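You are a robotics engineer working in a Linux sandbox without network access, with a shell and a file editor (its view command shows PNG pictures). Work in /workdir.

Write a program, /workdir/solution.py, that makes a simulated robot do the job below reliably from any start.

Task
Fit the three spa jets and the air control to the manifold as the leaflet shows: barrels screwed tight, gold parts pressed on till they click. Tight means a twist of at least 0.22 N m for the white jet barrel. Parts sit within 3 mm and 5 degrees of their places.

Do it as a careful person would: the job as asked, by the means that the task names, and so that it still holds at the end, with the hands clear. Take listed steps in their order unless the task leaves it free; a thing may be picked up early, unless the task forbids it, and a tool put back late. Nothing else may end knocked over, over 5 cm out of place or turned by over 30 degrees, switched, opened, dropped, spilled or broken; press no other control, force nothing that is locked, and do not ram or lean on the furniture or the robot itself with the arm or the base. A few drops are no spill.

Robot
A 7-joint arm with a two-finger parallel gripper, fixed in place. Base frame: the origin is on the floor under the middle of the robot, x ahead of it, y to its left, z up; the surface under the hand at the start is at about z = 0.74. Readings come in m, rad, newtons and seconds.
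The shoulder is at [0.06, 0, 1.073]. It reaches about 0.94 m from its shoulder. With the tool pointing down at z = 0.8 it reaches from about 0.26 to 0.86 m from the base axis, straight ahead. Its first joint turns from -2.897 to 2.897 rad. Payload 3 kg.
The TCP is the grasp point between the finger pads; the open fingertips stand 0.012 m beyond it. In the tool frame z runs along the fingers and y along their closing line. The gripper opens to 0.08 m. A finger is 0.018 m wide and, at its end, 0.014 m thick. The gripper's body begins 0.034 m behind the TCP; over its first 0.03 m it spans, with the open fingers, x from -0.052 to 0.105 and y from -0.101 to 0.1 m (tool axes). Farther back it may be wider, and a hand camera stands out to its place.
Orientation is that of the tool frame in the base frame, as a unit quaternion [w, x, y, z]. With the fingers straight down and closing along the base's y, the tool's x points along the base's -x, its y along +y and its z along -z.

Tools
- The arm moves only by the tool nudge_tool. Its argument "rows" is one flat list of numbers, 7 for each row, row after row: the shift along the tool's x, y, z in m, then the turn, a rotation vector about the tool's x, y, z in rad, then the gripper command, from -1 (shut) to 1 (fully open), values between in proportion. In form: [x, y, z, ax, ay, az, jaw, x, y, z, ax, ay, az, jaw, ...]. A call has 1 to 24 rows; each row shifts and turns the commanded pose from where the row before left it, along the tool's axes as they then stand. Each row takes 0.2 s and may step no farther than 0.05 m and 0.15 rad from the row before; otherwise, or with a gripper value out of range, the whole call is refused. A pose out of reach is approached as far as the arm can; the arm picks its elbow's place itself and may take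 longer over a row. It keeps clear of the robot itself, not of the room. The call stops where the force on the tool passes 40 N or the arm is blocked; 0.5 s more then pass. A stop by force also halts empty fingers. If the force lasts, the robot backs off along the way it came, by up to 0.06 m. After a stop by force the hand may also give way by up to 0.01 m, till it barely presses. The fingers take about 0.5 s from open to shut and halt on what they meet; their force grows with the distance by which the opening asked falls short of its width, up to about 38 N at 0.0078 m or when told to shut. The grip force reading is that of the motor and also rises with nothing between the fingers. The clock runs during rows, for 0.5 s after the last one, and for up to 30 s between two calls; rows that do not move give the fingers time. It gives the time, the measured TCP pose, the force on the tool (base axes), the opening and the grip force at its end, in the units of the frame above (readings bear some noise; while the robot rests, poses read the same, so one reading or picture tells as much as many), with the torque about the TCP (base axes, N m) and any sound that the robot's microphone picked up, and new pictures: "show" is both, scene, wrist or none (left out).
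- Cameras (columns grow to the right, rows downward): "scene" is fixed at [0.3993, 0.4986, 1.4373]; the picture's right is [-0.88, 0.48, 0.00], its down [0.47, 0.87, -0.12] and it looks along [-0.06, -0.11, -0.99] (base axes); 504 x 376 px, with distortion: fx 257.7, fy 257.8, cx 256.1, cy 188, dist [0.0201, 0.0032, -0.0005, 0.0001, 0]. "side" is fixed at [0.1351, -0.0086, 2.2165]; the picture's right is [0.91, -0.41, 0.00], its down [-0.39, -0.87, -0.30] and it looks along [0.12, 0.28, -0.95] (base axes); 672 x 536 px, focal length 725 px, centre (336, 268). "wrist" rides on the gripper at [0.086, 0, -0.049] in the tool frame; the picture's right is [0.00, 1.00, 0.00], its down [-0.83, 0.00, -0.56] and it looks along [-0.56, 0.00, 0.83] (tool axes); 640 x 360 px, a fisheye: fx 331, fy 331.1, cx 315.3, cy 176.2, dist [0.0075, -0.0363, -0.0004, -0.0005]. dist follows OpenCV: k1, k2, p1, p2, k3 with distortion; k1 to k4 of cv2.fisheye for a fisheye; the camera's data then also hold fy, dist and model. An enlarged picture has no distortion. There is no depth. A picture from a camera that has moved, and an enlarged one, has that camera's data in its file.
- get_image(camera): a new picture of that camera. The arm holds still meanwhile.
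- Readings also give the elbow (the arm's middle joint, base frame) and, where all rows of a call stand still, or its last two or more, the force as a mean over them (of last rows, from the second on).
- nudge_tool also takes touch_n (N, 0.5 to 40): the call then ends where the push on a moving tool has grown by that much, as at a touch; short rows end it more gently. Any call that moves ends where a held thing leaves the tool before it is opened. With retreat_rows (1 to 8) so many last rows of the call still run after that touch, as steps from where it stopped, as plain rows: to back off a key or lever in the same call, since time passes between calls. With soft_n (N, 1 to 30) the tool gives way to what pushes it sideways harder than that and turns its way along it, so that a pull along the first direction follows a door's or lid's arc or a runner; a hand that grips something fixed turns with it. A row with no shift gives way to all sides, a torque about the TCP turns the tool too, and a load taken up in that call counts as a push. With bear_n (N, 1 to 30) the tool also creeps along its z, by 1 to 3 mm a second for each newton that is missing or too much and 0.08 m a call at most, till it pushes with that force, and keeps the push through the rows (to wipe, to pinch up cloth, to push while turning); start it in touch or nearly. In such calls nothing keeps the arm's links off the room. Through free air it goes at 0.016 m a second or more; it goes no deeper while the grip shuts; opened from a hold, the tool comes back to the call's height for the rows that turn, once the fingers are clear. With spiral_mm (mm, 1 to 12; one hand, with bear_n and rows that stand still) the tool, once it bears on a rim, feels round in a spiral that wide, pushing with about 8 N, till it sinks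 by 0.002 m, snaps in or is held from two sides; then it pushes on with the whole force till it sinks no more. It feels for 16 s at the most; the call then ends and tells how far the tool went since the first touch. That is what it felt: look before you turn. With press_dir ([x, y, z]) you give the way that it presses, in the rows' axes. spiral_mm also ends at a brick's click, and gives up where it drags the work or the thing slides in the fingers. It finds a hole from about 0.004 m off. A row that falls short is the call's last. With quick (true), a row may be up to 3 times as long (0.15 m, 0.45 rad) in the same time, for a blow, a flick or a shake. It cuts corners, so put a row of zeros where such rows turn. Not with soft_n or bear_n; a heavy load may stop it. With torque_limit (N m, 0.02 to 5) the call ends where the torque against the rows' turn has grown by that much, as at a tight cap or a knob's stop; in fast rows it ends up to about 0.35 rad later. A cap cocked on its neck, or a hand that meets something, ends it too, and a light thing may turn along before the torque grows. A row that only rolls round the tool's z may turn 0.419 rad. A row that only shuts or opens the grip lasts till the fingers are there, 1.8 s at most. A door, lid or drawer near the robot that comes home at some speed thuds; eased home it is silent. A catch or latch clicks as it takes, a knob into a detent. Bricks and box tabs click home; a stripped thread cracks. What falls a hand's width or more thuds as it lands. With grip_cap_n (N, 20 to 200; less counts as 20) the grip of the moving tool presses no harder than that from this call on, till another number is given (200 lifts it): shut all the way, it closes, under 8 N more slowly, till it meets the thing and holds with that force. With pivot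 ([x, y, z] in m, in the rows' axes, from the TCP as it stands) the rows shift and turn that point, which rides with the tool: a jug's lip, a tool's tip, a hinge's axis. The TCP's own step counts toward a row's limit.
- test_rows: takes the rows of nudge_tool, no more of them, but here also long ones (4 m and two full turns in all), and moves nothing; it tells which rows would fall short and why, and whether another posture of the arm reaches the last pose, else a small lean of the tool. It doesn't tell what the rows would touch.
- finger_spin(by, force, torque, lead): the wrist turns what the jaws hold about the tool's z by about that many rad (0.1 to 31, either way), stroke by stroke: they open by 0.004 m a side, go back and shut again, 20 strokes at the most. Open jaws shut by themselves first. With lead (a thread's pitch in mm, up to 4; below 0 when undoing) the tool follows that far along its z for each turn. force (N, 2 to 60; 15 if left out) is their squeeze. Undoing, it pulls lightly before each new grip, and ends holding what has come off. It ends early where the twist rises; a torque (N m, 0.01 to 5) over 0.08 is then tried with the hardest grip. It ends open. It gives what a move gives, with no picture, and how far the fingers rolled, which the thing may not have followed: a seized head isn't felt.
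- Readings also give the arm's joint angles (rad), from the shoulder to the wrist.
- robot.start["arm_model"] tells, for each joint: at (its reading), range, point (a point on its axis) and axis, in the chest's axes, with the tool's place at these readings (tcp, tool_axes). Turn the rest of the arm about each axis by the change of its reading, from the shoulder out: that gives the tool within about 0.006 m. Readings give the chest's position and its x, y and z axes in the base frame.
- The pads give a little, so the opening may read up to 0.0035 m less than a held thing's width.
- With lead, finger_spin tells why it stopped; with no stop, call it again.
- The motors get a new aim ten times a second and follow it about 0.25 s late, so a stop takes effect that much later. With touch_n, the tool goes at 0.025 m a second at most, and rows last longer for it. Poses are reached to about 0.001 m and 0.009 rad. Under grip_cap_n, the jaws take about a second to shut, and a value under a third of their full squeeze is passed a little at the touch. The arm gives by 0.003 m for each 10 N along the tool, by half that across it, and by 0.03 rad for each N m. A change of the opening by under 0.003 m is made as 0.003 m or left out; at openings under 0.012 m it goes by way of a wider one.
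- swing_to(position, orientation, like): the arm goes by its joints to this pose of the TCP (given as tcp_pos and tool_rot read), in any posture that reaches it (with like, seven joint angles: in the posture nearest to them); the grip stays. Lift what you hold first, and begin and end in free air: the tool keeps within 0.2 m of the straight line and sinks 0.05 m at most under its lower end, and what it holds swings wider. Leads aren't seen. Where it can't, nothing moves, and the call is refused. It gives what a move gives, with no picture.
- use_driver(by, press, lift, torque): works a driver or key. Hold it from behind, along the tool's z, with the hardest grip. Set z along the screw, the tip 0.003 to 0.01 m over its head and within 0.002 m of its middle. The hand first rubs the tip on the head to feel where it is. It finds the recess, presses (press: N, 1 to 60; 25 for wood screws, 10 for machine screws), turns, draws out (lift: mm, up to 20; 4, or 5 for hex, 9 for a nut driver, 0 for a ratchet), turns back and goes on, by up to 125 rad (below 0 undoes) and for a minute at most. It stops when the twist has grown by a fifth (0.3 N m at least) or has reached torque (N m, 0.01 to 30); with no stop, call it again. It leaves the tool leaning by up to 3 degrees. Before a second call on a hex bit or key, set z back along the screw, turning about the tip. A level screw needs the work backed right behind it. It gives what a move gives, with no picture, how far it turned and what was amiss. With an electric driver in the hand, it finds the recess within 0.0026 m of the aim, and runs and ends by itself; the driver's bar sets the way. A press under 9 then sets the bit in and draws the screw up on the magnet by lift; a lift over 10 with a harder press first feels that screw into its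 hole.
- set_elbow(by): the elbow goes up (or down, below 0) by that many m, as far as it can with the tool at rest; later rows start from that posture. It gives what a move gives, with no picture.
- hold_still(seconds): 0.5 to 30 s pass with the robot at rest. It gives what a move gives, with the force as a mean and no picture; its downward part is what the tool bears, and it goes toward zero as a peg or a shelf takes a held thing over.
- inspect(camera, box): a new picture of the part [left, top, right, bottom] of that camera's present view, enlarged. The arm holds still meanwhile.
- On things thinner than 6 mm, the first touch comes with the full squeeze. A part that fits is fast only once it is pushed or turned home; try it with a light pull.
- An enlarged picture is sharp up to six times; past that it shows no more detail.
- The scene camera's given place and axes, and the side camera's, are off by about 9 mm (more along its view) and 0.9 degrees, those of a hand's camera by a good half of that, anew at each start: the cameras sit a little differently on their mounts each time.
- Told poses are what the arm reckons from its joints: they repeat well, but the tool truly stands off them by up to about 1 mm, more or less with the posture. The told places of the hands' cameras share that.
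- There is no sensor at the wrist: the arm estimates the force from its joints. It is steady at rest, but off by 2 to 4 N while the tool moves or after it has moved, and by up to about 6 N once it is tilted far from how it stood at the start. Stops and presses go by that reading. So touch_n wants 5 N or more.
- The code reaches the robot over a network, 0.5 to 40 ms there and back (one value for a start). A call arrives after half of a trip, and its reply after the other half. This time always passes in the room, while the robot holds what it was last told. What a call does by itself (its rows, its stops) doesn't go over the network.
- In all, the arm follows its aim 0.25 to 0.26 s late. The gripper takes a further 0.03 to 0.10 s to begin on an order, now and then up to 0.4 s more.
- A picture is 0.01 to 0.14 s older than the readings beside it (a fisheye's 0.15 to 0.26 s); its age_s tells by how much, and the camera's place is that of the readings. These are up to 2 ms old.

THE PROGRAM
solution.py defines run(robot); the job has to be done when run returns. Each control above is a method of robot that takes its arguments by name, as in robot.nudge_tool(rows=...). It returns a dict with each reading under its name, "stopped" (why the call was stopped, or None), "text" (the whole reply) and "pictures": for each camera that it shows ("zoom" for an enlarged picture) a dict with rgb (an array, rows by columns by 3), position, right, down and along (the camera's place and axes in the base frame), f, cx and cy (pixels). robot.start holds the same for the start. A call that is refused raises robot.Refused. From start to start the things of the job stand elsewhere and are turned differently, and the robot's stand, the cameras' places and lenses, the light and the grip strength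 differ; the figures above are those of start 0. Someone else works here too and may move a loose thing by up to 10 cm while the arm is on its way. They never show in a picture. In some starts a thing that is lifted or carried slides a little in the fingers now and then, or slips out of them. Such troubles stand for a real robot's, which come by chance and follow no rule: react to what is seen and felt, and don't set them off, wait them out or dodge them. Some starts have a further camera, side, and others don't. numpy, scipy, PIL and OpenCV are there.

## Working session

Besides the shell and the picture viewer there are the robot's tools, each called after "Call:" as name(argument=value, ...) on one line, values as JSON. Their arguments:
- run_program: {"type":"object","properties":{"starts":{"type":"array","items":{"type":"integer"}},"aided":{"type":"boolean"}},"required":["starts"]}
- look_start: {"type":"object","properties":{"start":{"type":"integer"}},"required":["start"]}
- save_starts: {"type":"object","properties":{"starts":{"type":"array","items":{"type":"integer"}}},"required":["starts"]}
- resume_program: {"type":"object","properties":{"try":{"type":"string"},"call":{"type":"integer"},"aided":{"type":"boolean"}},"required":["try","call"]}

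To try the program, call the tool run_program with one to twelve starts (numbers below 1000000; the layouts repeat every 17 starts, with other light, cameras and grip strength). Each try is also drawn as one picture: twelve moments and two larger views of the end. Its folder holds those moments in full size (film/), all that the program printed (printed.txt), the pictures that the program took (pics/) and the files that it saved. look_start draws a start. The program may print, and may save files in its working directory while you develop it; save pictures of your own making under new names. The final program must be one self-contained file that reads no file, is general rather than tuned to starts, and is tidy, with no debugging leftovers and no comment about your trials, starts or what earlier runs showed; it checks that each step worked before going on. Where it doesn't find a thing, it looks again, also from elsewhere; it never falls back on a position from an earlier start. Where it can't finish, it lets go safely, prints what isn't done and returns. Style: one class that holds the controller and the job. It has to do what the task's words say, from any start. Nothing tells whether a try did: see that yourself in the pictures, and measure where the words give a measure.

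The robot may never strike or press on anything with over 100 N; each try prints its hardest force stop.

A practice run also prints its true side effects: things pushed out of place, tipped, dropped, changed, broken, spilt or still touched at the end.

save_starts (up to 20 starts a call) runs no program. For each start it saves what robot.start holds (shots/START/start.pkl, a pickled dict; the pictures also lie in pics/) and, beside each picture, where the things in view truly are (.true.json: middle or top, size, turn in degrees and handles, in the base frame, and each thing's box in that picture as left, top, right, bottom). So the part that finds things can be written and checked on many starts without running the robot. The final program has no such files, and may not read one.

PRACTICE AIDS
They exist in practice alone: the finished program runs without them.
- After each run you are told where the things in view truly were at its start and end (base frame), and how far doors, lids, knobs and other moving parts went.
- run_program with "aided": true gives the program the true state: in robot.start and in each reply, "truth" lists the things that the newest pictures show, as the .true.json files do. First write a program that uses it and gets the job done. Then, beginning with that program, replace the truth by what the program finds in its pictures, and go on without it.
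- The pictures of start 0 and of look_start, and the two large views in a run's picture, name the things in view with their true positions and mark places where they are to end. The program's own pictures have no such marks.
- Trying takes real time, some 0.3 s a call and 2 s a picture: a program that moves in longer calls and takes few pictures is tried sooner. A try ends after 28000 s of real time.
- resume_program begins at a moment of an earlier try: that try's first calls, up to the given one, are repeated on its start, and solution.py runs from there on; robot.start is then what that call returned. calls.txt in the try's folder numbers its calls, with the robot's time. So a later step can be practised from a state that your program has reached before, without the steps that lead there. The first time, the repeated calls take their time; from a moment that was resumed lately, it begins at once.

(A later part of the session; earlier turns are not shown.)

```bash
cd /workdir; sed -n 1440,1740p dev/sol.py; cat dev/tail.py; cat dev/mk.sh
```

```text
            self.aim = self.pose[:3], self.rot
            if self.width < GASKET_SQUASHED + 0.003:
                self.held.foot -= 0.005 * up
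                return
        self.move(self.raised(pose, 0.003), touch_n=8, speed=0.012)
        self.release()
        thing.sure = False
        self.things.append(thing)
        raise Setback("the gasket clung to its peg")

    def check_hold(self):
        """Looks at the part in the fingers and notes how it sits there now; tells whether it showed clearly."""
        held, shape = self.held, self.held.shape
        picture = self.shoot(self.pose[:3] + self.rot @ self.middle(held), 0.05)
        for turns, shifts in ((np.arange(-2, 3) * 0.12, [0]), (np.arange(-10, 11) * 0.15, (-0.006, 0, 0.006))):
            guesses = []
            for turn, shift in product(turns, shifts):
                rot = self.rot @ Rotation.from_rotvec([0, turn, 0]).as_matrix()
                guesses.append((shape, self.pose[:3] + rot @ held.foot + shift * self.rot[:, 0], rot @ held.axis,
                                self.rot[:, 0]))
            seen = self.match([picture], guesses, 0.015, IN_HAND, self.rot, keep=2 * len(shifts))
            if seen.support > SEATED:
                held.foot, held.axis = (seen.foot - self.pose[:3]) @ self.rot, seen.axis @ self.rot
                return True
        self.upset.add(shape.kind)
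        return False

    def release(self):
        """Opens the fingers just enough and backs out along them; a finger inside a gasket must come out bare."""
        held, self.held = self.held, None
        self.set_opening(held.width + 0.009)
        self.move(self.pose - np.r_[self.rot[:, 2] * np.clip(held.shape.height, 0.008, 0.03), 0, 0], speed=0.06)
        if held.by_wall:
            self.set_opening(WALL_GRIP)
            if self.gripping():
                self.held = held
                raise Setback("the gasket clung to a finger")

    def standing_pose(self, spot, yaw, pitch):
        """The pose that rests the held part on the table with its middle over a spot."""
        rot, held = self.orient(yaw, pitch), self.held
        height = self.table + self.underside(held.shape, rot @ held.axis) - (rot @ held.foot)[2]
        return self.over(self.table, np.r_[spot[:2] - (rot @ self.middle(held))[:2], height, yaw, pitch])

    def setting_pitch(self):
        """The pitch at which the held part is best set down, and whether it will then stand."""
        held = self.held
        needed = self.upright_pitch(held.axis) if abs(held.axis[1]) < 0.5 else 0.0
        steepest = np.clip(needed, SETTING_PITCH[0] - 0.15, SETTING_PITCH[1] + 0.15)

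        def body_clear(pitch):
            pose = self.standing_pose(self.pose, 0, pitch)
            return pose[2] + (self.body @ self.orient(0, pitch)[2]).min() > self.table + 0.006

        pitch = next(filter(body_clear, np.linspace(steepest, 0, 60)), 0.0)
        stands = np.arccos((self.orient(0, pitch) @ held.axis)[2]) < held.shape.tipping + 0.1
        return pitch if stands or held.axis[2] > 0.7 else 0.0, stands

    def free_place(self, shunned):
        """A free, handy spot of the table, with a yaw and pitch; a part that will lie is turned for the next grasp."""
        held, blocks = self.held, self.obstacles()
        pitch, stands = self.setting_pitch()
        spots = self.ground(self.manifold_point(0), 0.6, 0.03, self.table).reshape(-1, 3)
        if shunned is not None:
            spots = spots[np.linalg.norm(spots - shunned, axis=1) > 0.24]
        options = []
        for spot, free in zip(spots, self.gaps(spots, blocks).min(1) - held.shape.radius):
            if free > 0.035 and self.inside_table(spot) > 0.07 and 0.36 < np.hypot(*(spot - SHOULDER)[:2]) < 0.74:
                cost = (4 * np.linalg.norm((spot - self.pose[:3])[:2]) + 20 * max(0.06 - free, 0)
                        + 0.5 * max(self.troubles(spot, 0.06) - 2, 0))
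                options += [(cost + 0.25 * abs(turn), (spot, self.pose[3] + turn, pitch))
                            for turn in np.arange(-12, 13) * np.pi / 6]

        def hindrance(*poses):
            clear = all(map(self.handy, poses)) and all(
                self.clearance(pose, held.width + 0.012, blocks) > 0.015 for pose in poses)
            return 0 if clear else np.inf

        def next_grasp(spot, yaw, pitch):
            top = self.orient(yaw, pitch) @ held.axis
            yaw = self.wrap(np.arctan2(-top[1], -top[0]), self.azimuth(spot) + 0.8)
            return np.r_[spot + 0.02 * UP, yaw, SETTING_PITCH[0]]

        place = None
        if not stands:
            place = self.cheapest(options, lambda place: hindrance(next_grasp(*place), self.standing_pose(*place)))
        place = place or self.cheapest(options, lambda place: hindrance(self.standing_pose(*place)))
        if place is None:
            raise Setback(f"there is no free spot for the {held.shape.kind}")
        return place

    def set_down(self, shunned=None):
        """Stands the held part on the table, well away from a shunned place, to be taken anew."""
        held, known = self.held, False
        for _ in range(2):
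            place, before = self.free_place(shunned), held.axis
            self.travel(self.raised(self.standing_pose(*place), 0.025))
            known = not held.awry and self.check_hold()
            if before @ held.axis > 0.99:
                break
        pose = self.standing_pose(*place)
        if known:
            self.move(self.raised(pose, 0.005), speed=0.06)
        self.move(pose if held.awry else self.raised(pose, -MM), speed=0.012, touch_n=8)
        thing = Record(shape=held.shape, foot=self.pose[:3] + self.rot @ held.foot, axis=self.rot @ held.axis, sure=False)
        self.release()
        self.things.append(thing)
        self.focus = self.middle(thing)

    # ---------------------------------------------------------------- fitting

    def stack(self, port):
        """The port and what is fitted to it, as (shape, the foot's height over the plate)."""
        shapes = [self.shapes[kind] for kind, place in self.fitted if place == port]
        return [(self.shapes["port"], 0.0)] + [(shape, shape.seat) for shape in shapes]

    def stack_top(self, port):
        return max(seat + shape.height for shape, seat in self.stack(port))

    def holding_pose(self, port, height, yaw):
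        """The pose that holds the part upright over the port, its foot so high over the plate."""
        pitch = self.upright_pitch(self.held.axis)
        pose = np.r_[self.ports[port] + height * UP - self.orient(yaw, pitch) @ self.held.foot, yaw, pitch]
        under_fingers = [seat + shape.height for shape, seat in self.stack(port) if 2 * shape.radius > self.width - 0.002]
        return self.over(self.ports[port, 2] + max(under_fingers, default=0), pose)

    def fitting_yaw(self, port):
        """The yaw at which the part, as it is held, can be put on the port, if there is one."""
        held = self.held
        lowest = self.stack_top(port) + 0.003 if held.shape.kind == "gasket" else held.shape.seat + 0.0015
        for disregarded, turn in product(([], self.things), (0, -np.pi, -np.pi / 2, -np.pi / 4, -3 * np.pi / 4)):
            blocks = self.obstacles(without=disregarded)
            blocks = blocks[self.gaps(self.ports[[port]], blocks)[0] > 0]
            pose = self.holding_pose(port, held.shape.seat, self.heading + turn)
            foot = pose[:3] + self.orient(*pose[3:]) @ held.foot - self.ports[port]
            if (not held.awry and abs(pose[4]) < FITTING_LEAN and foot[2] < lowest and self.reachable(pose)
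                    and self.clearance(pose, held.width + 0.009, blocks) > 0.004):
                return pose[3]
        return None

    def carry(self, port):
        """Brings the held part to just over the port, upright and on its axis."""
        kind, yaw = self.held.shape.kind, self.fitting_yaw(port)
        for _ in range(3):
            if yaw is None:
                break
            planned = self.holding_pose(port, self.stack_top(port) + 0.012, yaw)
            self.travel(planned)
            yaw = self.fitting_yaw(port) if self.check_hold() else None
            if yaw == planned[3]:
                hover = self.holding_pose(port, self.stack_top(port) + 0.008, yaw)
                if abs(hover[4] - planned[4]) < 0.06 and self.move(hover, speed=0.05):
                    return yaw
        self.set_down()
        raise Setback(f"the {kind} had shifted in the fingers")

    def insert(self, port, yaw):
        """Lowers the held part as far as it goes without pressing or screwing."""
        shape = self.held.shape
        goal = self.holding_pose(port, shape.seat + self.play(shape.kind), yaw)
        if shape.kind == "gasket":
            self.move(self.raised(goal, 0.002), speed=0.012, touch_n=6)
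            self.move(self.raised(goal, -MM), speed=0.005, touch_n=6)
            return
        for force, feel_round in ((10, False), (17, False), (12, True)):
            if feel_round:
                self.send(self.still(4), bear_n=12, spiral_mm=4, press_dir=(-UP @ self.rot).tolist())
                self.aim = self.pose[:3], self.rot
                goal[:2] = self.pose[:2]
            self.move(self.raised(goal, -0.0015), speed=0.016, touch_n=force)
            if self.pose[2] - goal[2] < (0.004 if shape.colour == "gold" else 0.003):
                return
        raise Setback(f"the {shape.kind} didn't go in")

    def press_home(self):
        """Presses a gold part on till it clicks; where no click is heard, a light pull has to find it fast."""
        for force in (22, 30, 36):
            if not self.clicked():
                self.move(self.raised(self.pose, -0.0003 * force - 0.004), speed=0.015, touch_n=force)
        if not self.clicked():
            self.move(self.raised(self.pose, 0.002), speed=0.012)
            pulled = self.raised(self.pose, 0.008)
            self.move(pulled, speed=0.012, touch_n=8)
            if pulled[2] - self.pose[2] < 0.003:
                raise Setback(f"the {self.held.shape.kind} didn't click")

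    def clicked(self):
        return "snap" in self.heard or "click" in self.heard

    def screw_tight(self, port, height):
        """Screws down the barrel whose foot is so high over the plate, till the twist is tight."""
        shape = self.shapes["barrel"]
        self.opening = shape.width + 0.009
        pose = np.r_[self.ports[port] + UP * (height + shape.grip), self.heading, 0]
        self.travel(self.raised(pose, 0.035))
        self.move(pose, touch_n=12)
        tight = abs(self.pose[2] - pose[2]) < 0.002 and any(self.spin() for _ in range(3))
        self.move(self.raised(self.pose, 0.04), speed=0.06)
        return tight

    def spin(self):
        """Turns the barrel on by about two turns; tells whether the twist got tight."""
        reply = self.take_reading(self.robot.finger_spin(by=12, force=15, torque=TIGHT, lead=THREAD_PITCH))
        self.aim, self.opening = (self.pose[:3], self.rot), self.width
        return "torque asked" in (reply["stopped"] or "")

    def see_on_port(self, kind, port, turn=0.0, height=0.04):
        """Looks at the port from beside and above; gives the part as it shows there."""
        shape = self.make_shape(kind)
        home = self.ports[port] + shape.seat * UP
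        layers = self.stack(port) + [(shape, shape.seat)]
        shape.solid = self.raster([(layer.kind, seat - shape.seat) for layer, seat in layers])
        top = max(self.stack_top(port), shape.seat + shape.height)
        pose = np.r_[self.ports[port] + UP * (top + height), self.heading + turn, 0]
        self.travel(self.raised(pose, max(self.safe_height(pose, self.obstacles(), 0.01) - pose[2], 0)))
        picture = self.shoot(home + UP * shape.height / 2, 0.045)
        guesses = [(shape, home + lift * UP, UP, self.level(pose[3])) for lift in {0, self.play(kind)}]
        return self.match([picture], guesses, 0.014, ON_PORT, keep=2)

    @staticmethod
    def play(kind):
        """How high over its home a part rests when it is only put on."""
        return THREAD_TRAVEL if kind == "barrel" else 0

    def is_home(self, thing, port, play=0.0):
        """Whether a part is upright on the port, at its own height or by the play above it."""
        off = thing.foot - self.ports[port] - thing.shape.seat * UP
        return thing.axis[2] > np.cos(0.07) and np.hypot(*off[:2]) < 0.002 and -0.002 < off[2] < 0.0025 + play

    def fit(self, kind, port):
        """One attempt at a step, from whatever state the last one left."""
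        shape = self.shapes[kind]
        if self.astray is None or not self.find_astray(kind, port):
            if self.held is not None and self.held.shape is not shape:
                self.set_down()
            if self.held is None:
                self.pick(kind, port)
            yaw = self.carry(port)
            self.heard = ""
            self.insert(port, yaw)
            if shape.colour == "gold":
                self.press_home()
            self.release()
        if shape.colour != "gold":
            self.astray = self.ports[port] + self.stack_top(port) * UP
            seen = self.see_on_port(kind, port)
            if kind == "barrel" and seen.support > SEATED and self.is_home(seen, port, THREAD_TRAVEL):
                if not self.screw_tight(port, seen.foot[2] - self.ports[port, 2] - MM):
                    raise Setback("the barrel didn't get tight")
                seen = self.see_on_port(kind, port)
            if seen.support < SEATED or not self.is_home(seen, port):
                raise Setback(f"the {kind} doesn't sit right")
            self.astray = None

    def do_step(self, kind, port):
        self.focus, self.looks, self.snags, self.bumps = self.ports[port], None, [], []
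        for attempt in range(ATTEMPTS):
            try:
                if self.held is not None and attempt % 3 == 2:
                    self.set_down()
                self.fit(kind, port)
                self.fitted.append((kind, port))
                self.upset &= {wanted for wanted, _ in self.missing()}
                return
            except (Setback, self.robot.Refused) as setback:
                print(f"The {kind} for port {port + 1}: {setback}.")
        raise Unfinished(f"the {kind} couldn't be fitted")

    def withdraw(self):
        """Sets down what is still held and lifts the hand clear."""
        for _ in range(2):
            try:
                if self.held is not None:
                    self.set_down()
                self.travel(self.within_reach(np.r_[self.pose[:2], max(self.pose[2], self.table + 0.3), self.pose[3], 0]))
                return
            except (Setback, self.robot.Refused) as setback:
                print(f"Clearing the hand: {setback}.")
        self.held = None
        self.set_opening(0.08)

    def run(self):
        try:
            self.survey()
            for kind, port in STEPS:
                self.do_step(kind, port)
            print("All parts are fitted.")
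        except Unfinished as reason:
            left = ", ".join(f"the {kind} on port {port + 1}" for kind, port in self.missing())
            print(f"Stopping, as {reason}. Not done: {left}.")
        self.withdraw()


def run(robot):
    SpaJetFitter(robot).run()


# ======================================================================== dev only
import pickle, time, traceback
np.set_printoptions(precision=1, suppress=True, linewidth=200)
NAMES = {'gasket': 'gasket', 'nozzle': 'nozzle', 'barrel': 'barrel', 'spout': 'spout', 'ring': 'ring', 'spool': 'spool', 'knob': 'cap'}


class Spy:
    cap = 800

    def __init__(self, robot):
        self.r, self.start, self.Refused, self.n, self.t, self.truth = robot, robot.start, robot.Refused, 0, 0, robot.start.get('truth')

    def __getattr__(self, name):
        def call(**k):
            self.n += 1
            if self.n > self.cap:
                self.cap += 40
                raise Unfinished('CAP')
            r = getattr(self.r, name)(**k)
            self.last = r
            if name != 'inspect' and 'joint angles' in r: print(self.n, name, np.round(r['tcp_pos'], 3).tolist(), np.round(r['joint angles'], 2).tolist(), np.round(r['elbow'], 3).tolist(), file=JOINTS)
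            self.t = r.get('time', self.t)
            self.truth = r.get('truth') or self.truth
            extra = [l for l in r['text'].splitlines() if not l.startswith(('time', 'tcp_pos', 'tool_rot', 'force', 'ft_torque', 'grip_width', 'gripper_force', 'joint', 'stops so far', 'elbow', 'chest', 'mean force'))]
            if extra and name != 'inspect': log(f'   #{self.n} {name}', {a: b for a, b in k.items() if a not in ('rows', 'press_dir')}, [e.replace('the force on the tool changed by as much as was asked', 'TOUCH').split('; the commanded')[0][:170] for e in extra], 'F', r.get('force'), 'z', round(r['tcp_pos'][2] * 1e3, 1))
            return r
        return call


LOG = open('log.txt', 'w', buffering=1); JOINTS = open('joints.txt', 'w', buffering=1)
def log(*a): print(*a, file=LOG)


class Dev(SpaJetFitter):
    def say(self, *a): log(f'#{self.robot.n} t={self.robot.t:.0f}', *a)

    def true(self, kind, point):
        c = [t for t in self.robot.truth or [] if any(a in t['name'] and v == kind for a, v in NAMES.items())]
        if not c: return ''
        t = min(c, key=lambda t: np.linalg.norm(np.array(t['centre']) - point))
        return f"true-off {(np.array(t['centre']) - point) * 1e3} tilt {t.get('tilt')}"

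    def draw(self, picture, seen, tag):
        im = picture.rgb.astype('u1')[..., ::-1].copy()
        for u, v in self.edges(picture, seen.shape, seen.foot, seen.axis)[1][::2]: cv2.circle(im, (int(round(u)), int(round(v))), 1, (255, 0, 255), -1)
        cv2.imwrite(f'd{self.robot.n:03d}_{tag}_{seen.shape.kind}.jpg', im)

    def match(self, pictures, guesses, search, slack, *a, **k):
        guesses = list(guesses)
        seen = super().match(pictures, guesses, search, slack, *a, **k)
        tag = {UPRIGHT: 'up', STANDING: 'up', LOOSE: 'loose', IN_HAND: 'hand', ON_PORT: 'port'}[slack]
        if tag == 'up' and search > 0.01: return seen
        c = self.middle(seen); g = guesses[len(guesses) // 2 if tag == 'hand' else 0]; d = c - (g[1] + g[2] * g[0].height / 2); ax = seen.axis
        if tag == 'hand': d, ax = d @ self.rot, (ax - g[2]) @ self.rot
        self.say(tag, seen.shape.kind, f's={seen.support:.2f}', 'd', d * 1e3, 'ax', np.degrees(ax[:2]) if tag != 'loose' else np.degrees([np.arccos(ax[2]), np.arctan2(ax[1], ax[0])]), self.true(seen.shape.kind, c))
        for n, p in enumerate(pictures): self.draw(p, seen, tag + str(n or ''))
        return seen

    def survey(self):
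        super().survey()
        self.say('survey', 'ports', (self.ports[[0, 3]] * 1e3).round(1).tolist(), 'n', len(self.things), [(t.shape.kind, round(float(t.support), 2)) for t in self.things if not t.sure], 'leaflet', self.leaflet is not None)

    def take(self, thing, grasp):
        self.say('take', thing.shape.kind, thing.foot * 1e3, f's={thing.support:.2f} {grasp.hold} yaw {grasp.pose[3]:.2f} pitch {grasp.pose[4]:.2f} room {1e3 * self.clearance(grasp.pose, grasp.opening, self.obstacles([thing])):.0f}')
        super().take(thing, grasp)
        self.say('held', self.held.foot * 1e3, f'w={self.width * 1e3:.1f}')

    def insert(self, port, yaw):
        kind = self.held.shape.kind
        try:
            super().insert(port, yaw)
        finally:
            if self.held is not None: self.say('inserted', self.true(kind, self.ports[port] + UP * (self.shapes[kind].seat + self.shapes[kind].height / 2)), (self.pose[:3] + self.rot @ self.held.foot - self.ports[port] - self.shapes[kind].seat * UP) * 1e3, 'F', self.robot.last['force'])

    def press_home(self):
        z = self.pose[2]
        super().press_home()
        self.say(f'pressed {(self.pose[2] - z) * 1e3:.1f}')

    def make_room(self, thing):
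        self.say('MAKE ROOM')
        return super().make_room(thing)

    def set_down(self, shunned=None):
        super().set_down(shunned)
        t = self.things[-1]
        self.say('set down', self.middle(t) * 1e3, f'tilt {np.degrees(np.arccos(t.axis[2])):.0f} pitch {self.pose[4]:.2f}')

    def note_things(self, picture):
        before = [(t.shape.kind, self.middle(t), t.sure) for t in self.things]
        super().note_things(picture)
        after = [(t.shape.kind, self.middle(t), t.sure) for t in self.things]
        diff = lambda A, B: [(k + '?' * (not s), (p * 1e3).round().astype(int).tolist()) for k, p, s in A if not any(k == l and s == u and np.linalg.norm(p - q) < 0.01 for l, q, u in B)]
        if before and self.focus is not None and (diff(before, after) or diff(after, before)): self.say('things -', diff(before, after), '+', diff(after, before))

    def unwind(self):
        self.say('UNWIND')
        super().unwind()

    def overview(self, point, yaw):
        if self.focus is not None: self.say('overview', point * 1e3)
        return super().overview(point, yaw)

    def look_under(self, place):
        self.say('under', place * 1e3)
        super().look_under(place)

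    def look_on_stack(self, kind, place):
        self.say('stack', place * 1e3)
        super().look_on_stack(kind, place)

    def examine(self, thing):
        found, picture = super().examine(thing)
        if found is None: self.say('REJECTED', thing.shape.kind, thing.sure, self.middle(thing) * 1e3, self.true(thing.shape.kind, self.middle(thing)))
        return found, picture

    def fit(self, kind, port):
        state = {k: v for k, v in vars(self).items() if k not in ('robot', 'survey', 'looks')}
        pickle.dump(state, open(f'state{self.robot.n:03d}.pkl', 'wb'))
        self.say('=====', kind, port)
        try:
            super().fit(kind, port)
        except Setback as e:
            self.say('SETBACK', e); raise


def run(robot):
    job = Dev(Spy(robot))
    try:
        job.run()
    except Exception:
        log(traceback.format_exc()); raise
    job.say('END')


def resumed(robot, path):
    job = Dev.__new__(Dev)
    vars(job).update(pickle.load(open('/workdir/runs/' + path, 'rb')))
    job.robot = Spy(robot); job.robot.n = int(path[-7:-4]); job.robot.cap = job.robot.n + 200
    job.shapes = {kind: job.make_shape(kind) for kind in SECTIONS}
    job.finger, job.body = job.box_points(FINGER), job.box_points(BODY)
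    for t in job.things: t.shape = job.shapes[t.shape.kind]
    if job.held is not None: job.held.shape = job.shapes[job.held.shape.kind]
    job.survey = lambda: None
    if job.held is not None and not hasattr(job.held, 'awry'): job.held.awry = job.held.squashed
    for k, v in dict(wound_up=False, astray=None, focus=job.ports[1], snags=[], upset=set(), looks=None, phantoms=[], bumps=[], ball=job.unit(np.array(list(product((-1.0, 0, 1), (-1, 0, 1), (-1, 0)))))).items(): vars(job).setdefault(k, v)
    return job
#!/bin/bash
cd /workdir; cat dev/sol.py dev/tail.py $1 > solution.py; python3 -m py_compile solution.py; python3 -m pyflakes solution.py 2>/dev/null
```

```bash
cd /workdir; cp dev/sol.py dev/sol_v5.py; cp dev/sol.py solution.py; python3 -m py_compile solution.py; sed -n 770,862p dev/sol.py
```

```text
        best = -np.inf, None, None
        for heading in headings:
            def read(layer, alongs, aheads, heading=heading):
                offsets = [along * self.level(heading) + ahead * self.level(heading + np.pi / 2)
                           for along, ahead in product(alongs, aheads)]
                corners = np.round(np.array(offsets)[:, :2] / cell).astype(int) + pad
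                return np.array([layers[layer][j:j + size, i:i + size] for i, j in corners])
            rating = rate(read)
            place = np.unravel_index(rating.argmax(), rating.shape)
            if rating[place] > best[0]:
                best = rating[place], grid[place].copy(), heading
        return best

    def spot_manifold(self, picture):
        """Looks for the white plate with four darker ports in a row; tells how well it matched."""
        grid = self.ground((0.2, 0.0), 0.8, 4 * MM, self.table + PLATE_HEIGHT + 0.006)
        pale = self.sample(picture.rgb.min(2), self.project(picture, grid)) * self.in_view(picture, grid) + 5
        layers = [np.log(cv2.GaussianBlur(pale, (0, 0), 1)),
                  cv2.erode(np.log(cv2.GaussianBlur(pale, (0, 0), 2)), np.ones((3, 3)))]
        row = (np.arange(4) - 1.5) * PORT_PITCH

        def rate(read):
            plate = read(0, (-0.15, -PORT_PITCH, 0, PORT_PITCH, 0.15), (-0.025, 0.025))
            white = plate.mean(0)
            ports = np.minimum(white - read(1, row, [0]).max(0), 0.6)
            beside = white - np.maximum(read(0, row, [-0.065]).mean(0), read(0, row, [0.065]).mean(0))
            return ports + np.minimum(ports, beside) - 2 * (white - plate.min(0))

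        rating, middle, heading = self.best_place(grid, layers, np.radians(np.arange(0, 180, 2)), rate)
        if rating > 0.15:
            middle[2] = self.table + PLATE_HEIGHT
            self.heading = self.azimuth(middle) + (heading - self.azimuth(middle)) % np.pi
            self.ports = middle + np.outer(row, self.level(self.heading))
        return rating

    def calibrate(self, pictures):
        """Solves for the camera's true mount and the ports' places from views of the ports."""
        shape, given, links = self.shapes["port"], self.mount.copy(), []
        sightings = [(n, port) for n, port in product(range(len(pictures)), range(4))
                     if self.in_view(pictures[n], self.ports[port] + 0.02 * UP, 40)]

        def state(x):
            drifts = x[15:].reshape(-1, 2) * [[picture.f / 0.2] for picture in pictures]
            return x[:6], np.c_[x[6:14].reshape(4, 2), np.full(4, x[14])], drifts

        def misses(x):
            mount, ports, drifts = state(x)
            return [((self.project(pictures[n], ports[port] + points, mount) + drifts[n] - goals) * normals).sum(1)
                    for (n, port), (points, goals, normals) in zip(sightings, links)]

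        x = np.r_[given, self.ports[:, :2].ravel(), self.ports[0, 2], np.zeros(2 * len(pictures))]
        for reach in (None, 5, 3, 2):
            drifts, links, trust = state(x)[2], [], []
            for n, port in sightings:
                picture, foot = pictures[n], self.ports[port]
                points, pixels, normals = self.edges(picture, shape, foot, UP)
                if reach is None:
                    shift = self.best_shift(picture, pixels, normals, 0.028 * self.scale(picture, foot))[0]
                    weight = np.full(len(pixels), 0.2)
                else:
                    way, weight = self.snap(picture, pixels + drifts[n], normals, reach)
                    shift = drifts[n] + normals * way[:, None]
                links.append((points, pixels + shift, normals))
                trust.append(weight)
            weights, sharp = 0.3 * np.concatenate(trust), 4.0 if reach is None else 0.7
            x = least_squares(lambda x: np.r_[(x[:6] - given) / 0.01, x[15:] / (0.3 * MM),
                                              weights * np.arcsinh(np.concatenate(misses(x)) / sharp)],
                              x, x_scale=MM, max_nfev=10).x
            self.mount, self.ports, _ = state(x)
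        self.table = self.ports[0, 2] - PLATE_HEIGHT
        row = self.ports[3] - self.ports[0]
        self.heading = self.wrap(np.arctan2(row[1], row[0]), self.heading)
        support = np.median([np.mean(weight * (np.abs(miss) < 1)) for weight, miss in zip(trust, misses(x))])
        spacing = np.linalg.norm(np.diff(self.ports, axis=0), axis=1)
        return support > 0.5 and np.ptp(spacing) < 2 * MM

    def hues_at(self, picture, alongs, aheads, height):
        points = np.array([[self.manifold_point(along, ahead, height) for along in alongs] for ahead in aheads])
        return self.sample(picture.hues, self.project(picture, points))[self.in_view(picture, points)]

    def learn_hues(self, picture):
        """Takes the hues of the bare table and of white from the manifold's surroundings."""
        beside = self.hues_at(picture, np.linspace(-0.25, 0.25, 50), (-0.11, -0.08, 0.08, 0.11), 0)
        plate = self.hues_at(picture, (-PORT_PITCH, 0, PORT_PITCH), np.linspace(-0.03, 0.03, 9), PLATE_HEIGHT)
        self.table_hue, self.white_hue = np.median(beside, 0), np.median(plate, 0)

    def labels_behind(self, picture):
        """Whether the ports' labels face away from the robot, which puts AIR at the other end."""
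        alongs = np.add.outer((np.arange(4) - 1.5) * PORT_PITCH, np.linspace(-0.012, 0.012, 13)).ravel()
        ahead, behind = (self.hues_at(picture, alongs, side * np.linspace(0.032, 0.04, 5), PLATE_HEIGHT)[:, 2]
                         for side in (1, -1))
        return behind.std() > 2 * ahead.std()
```

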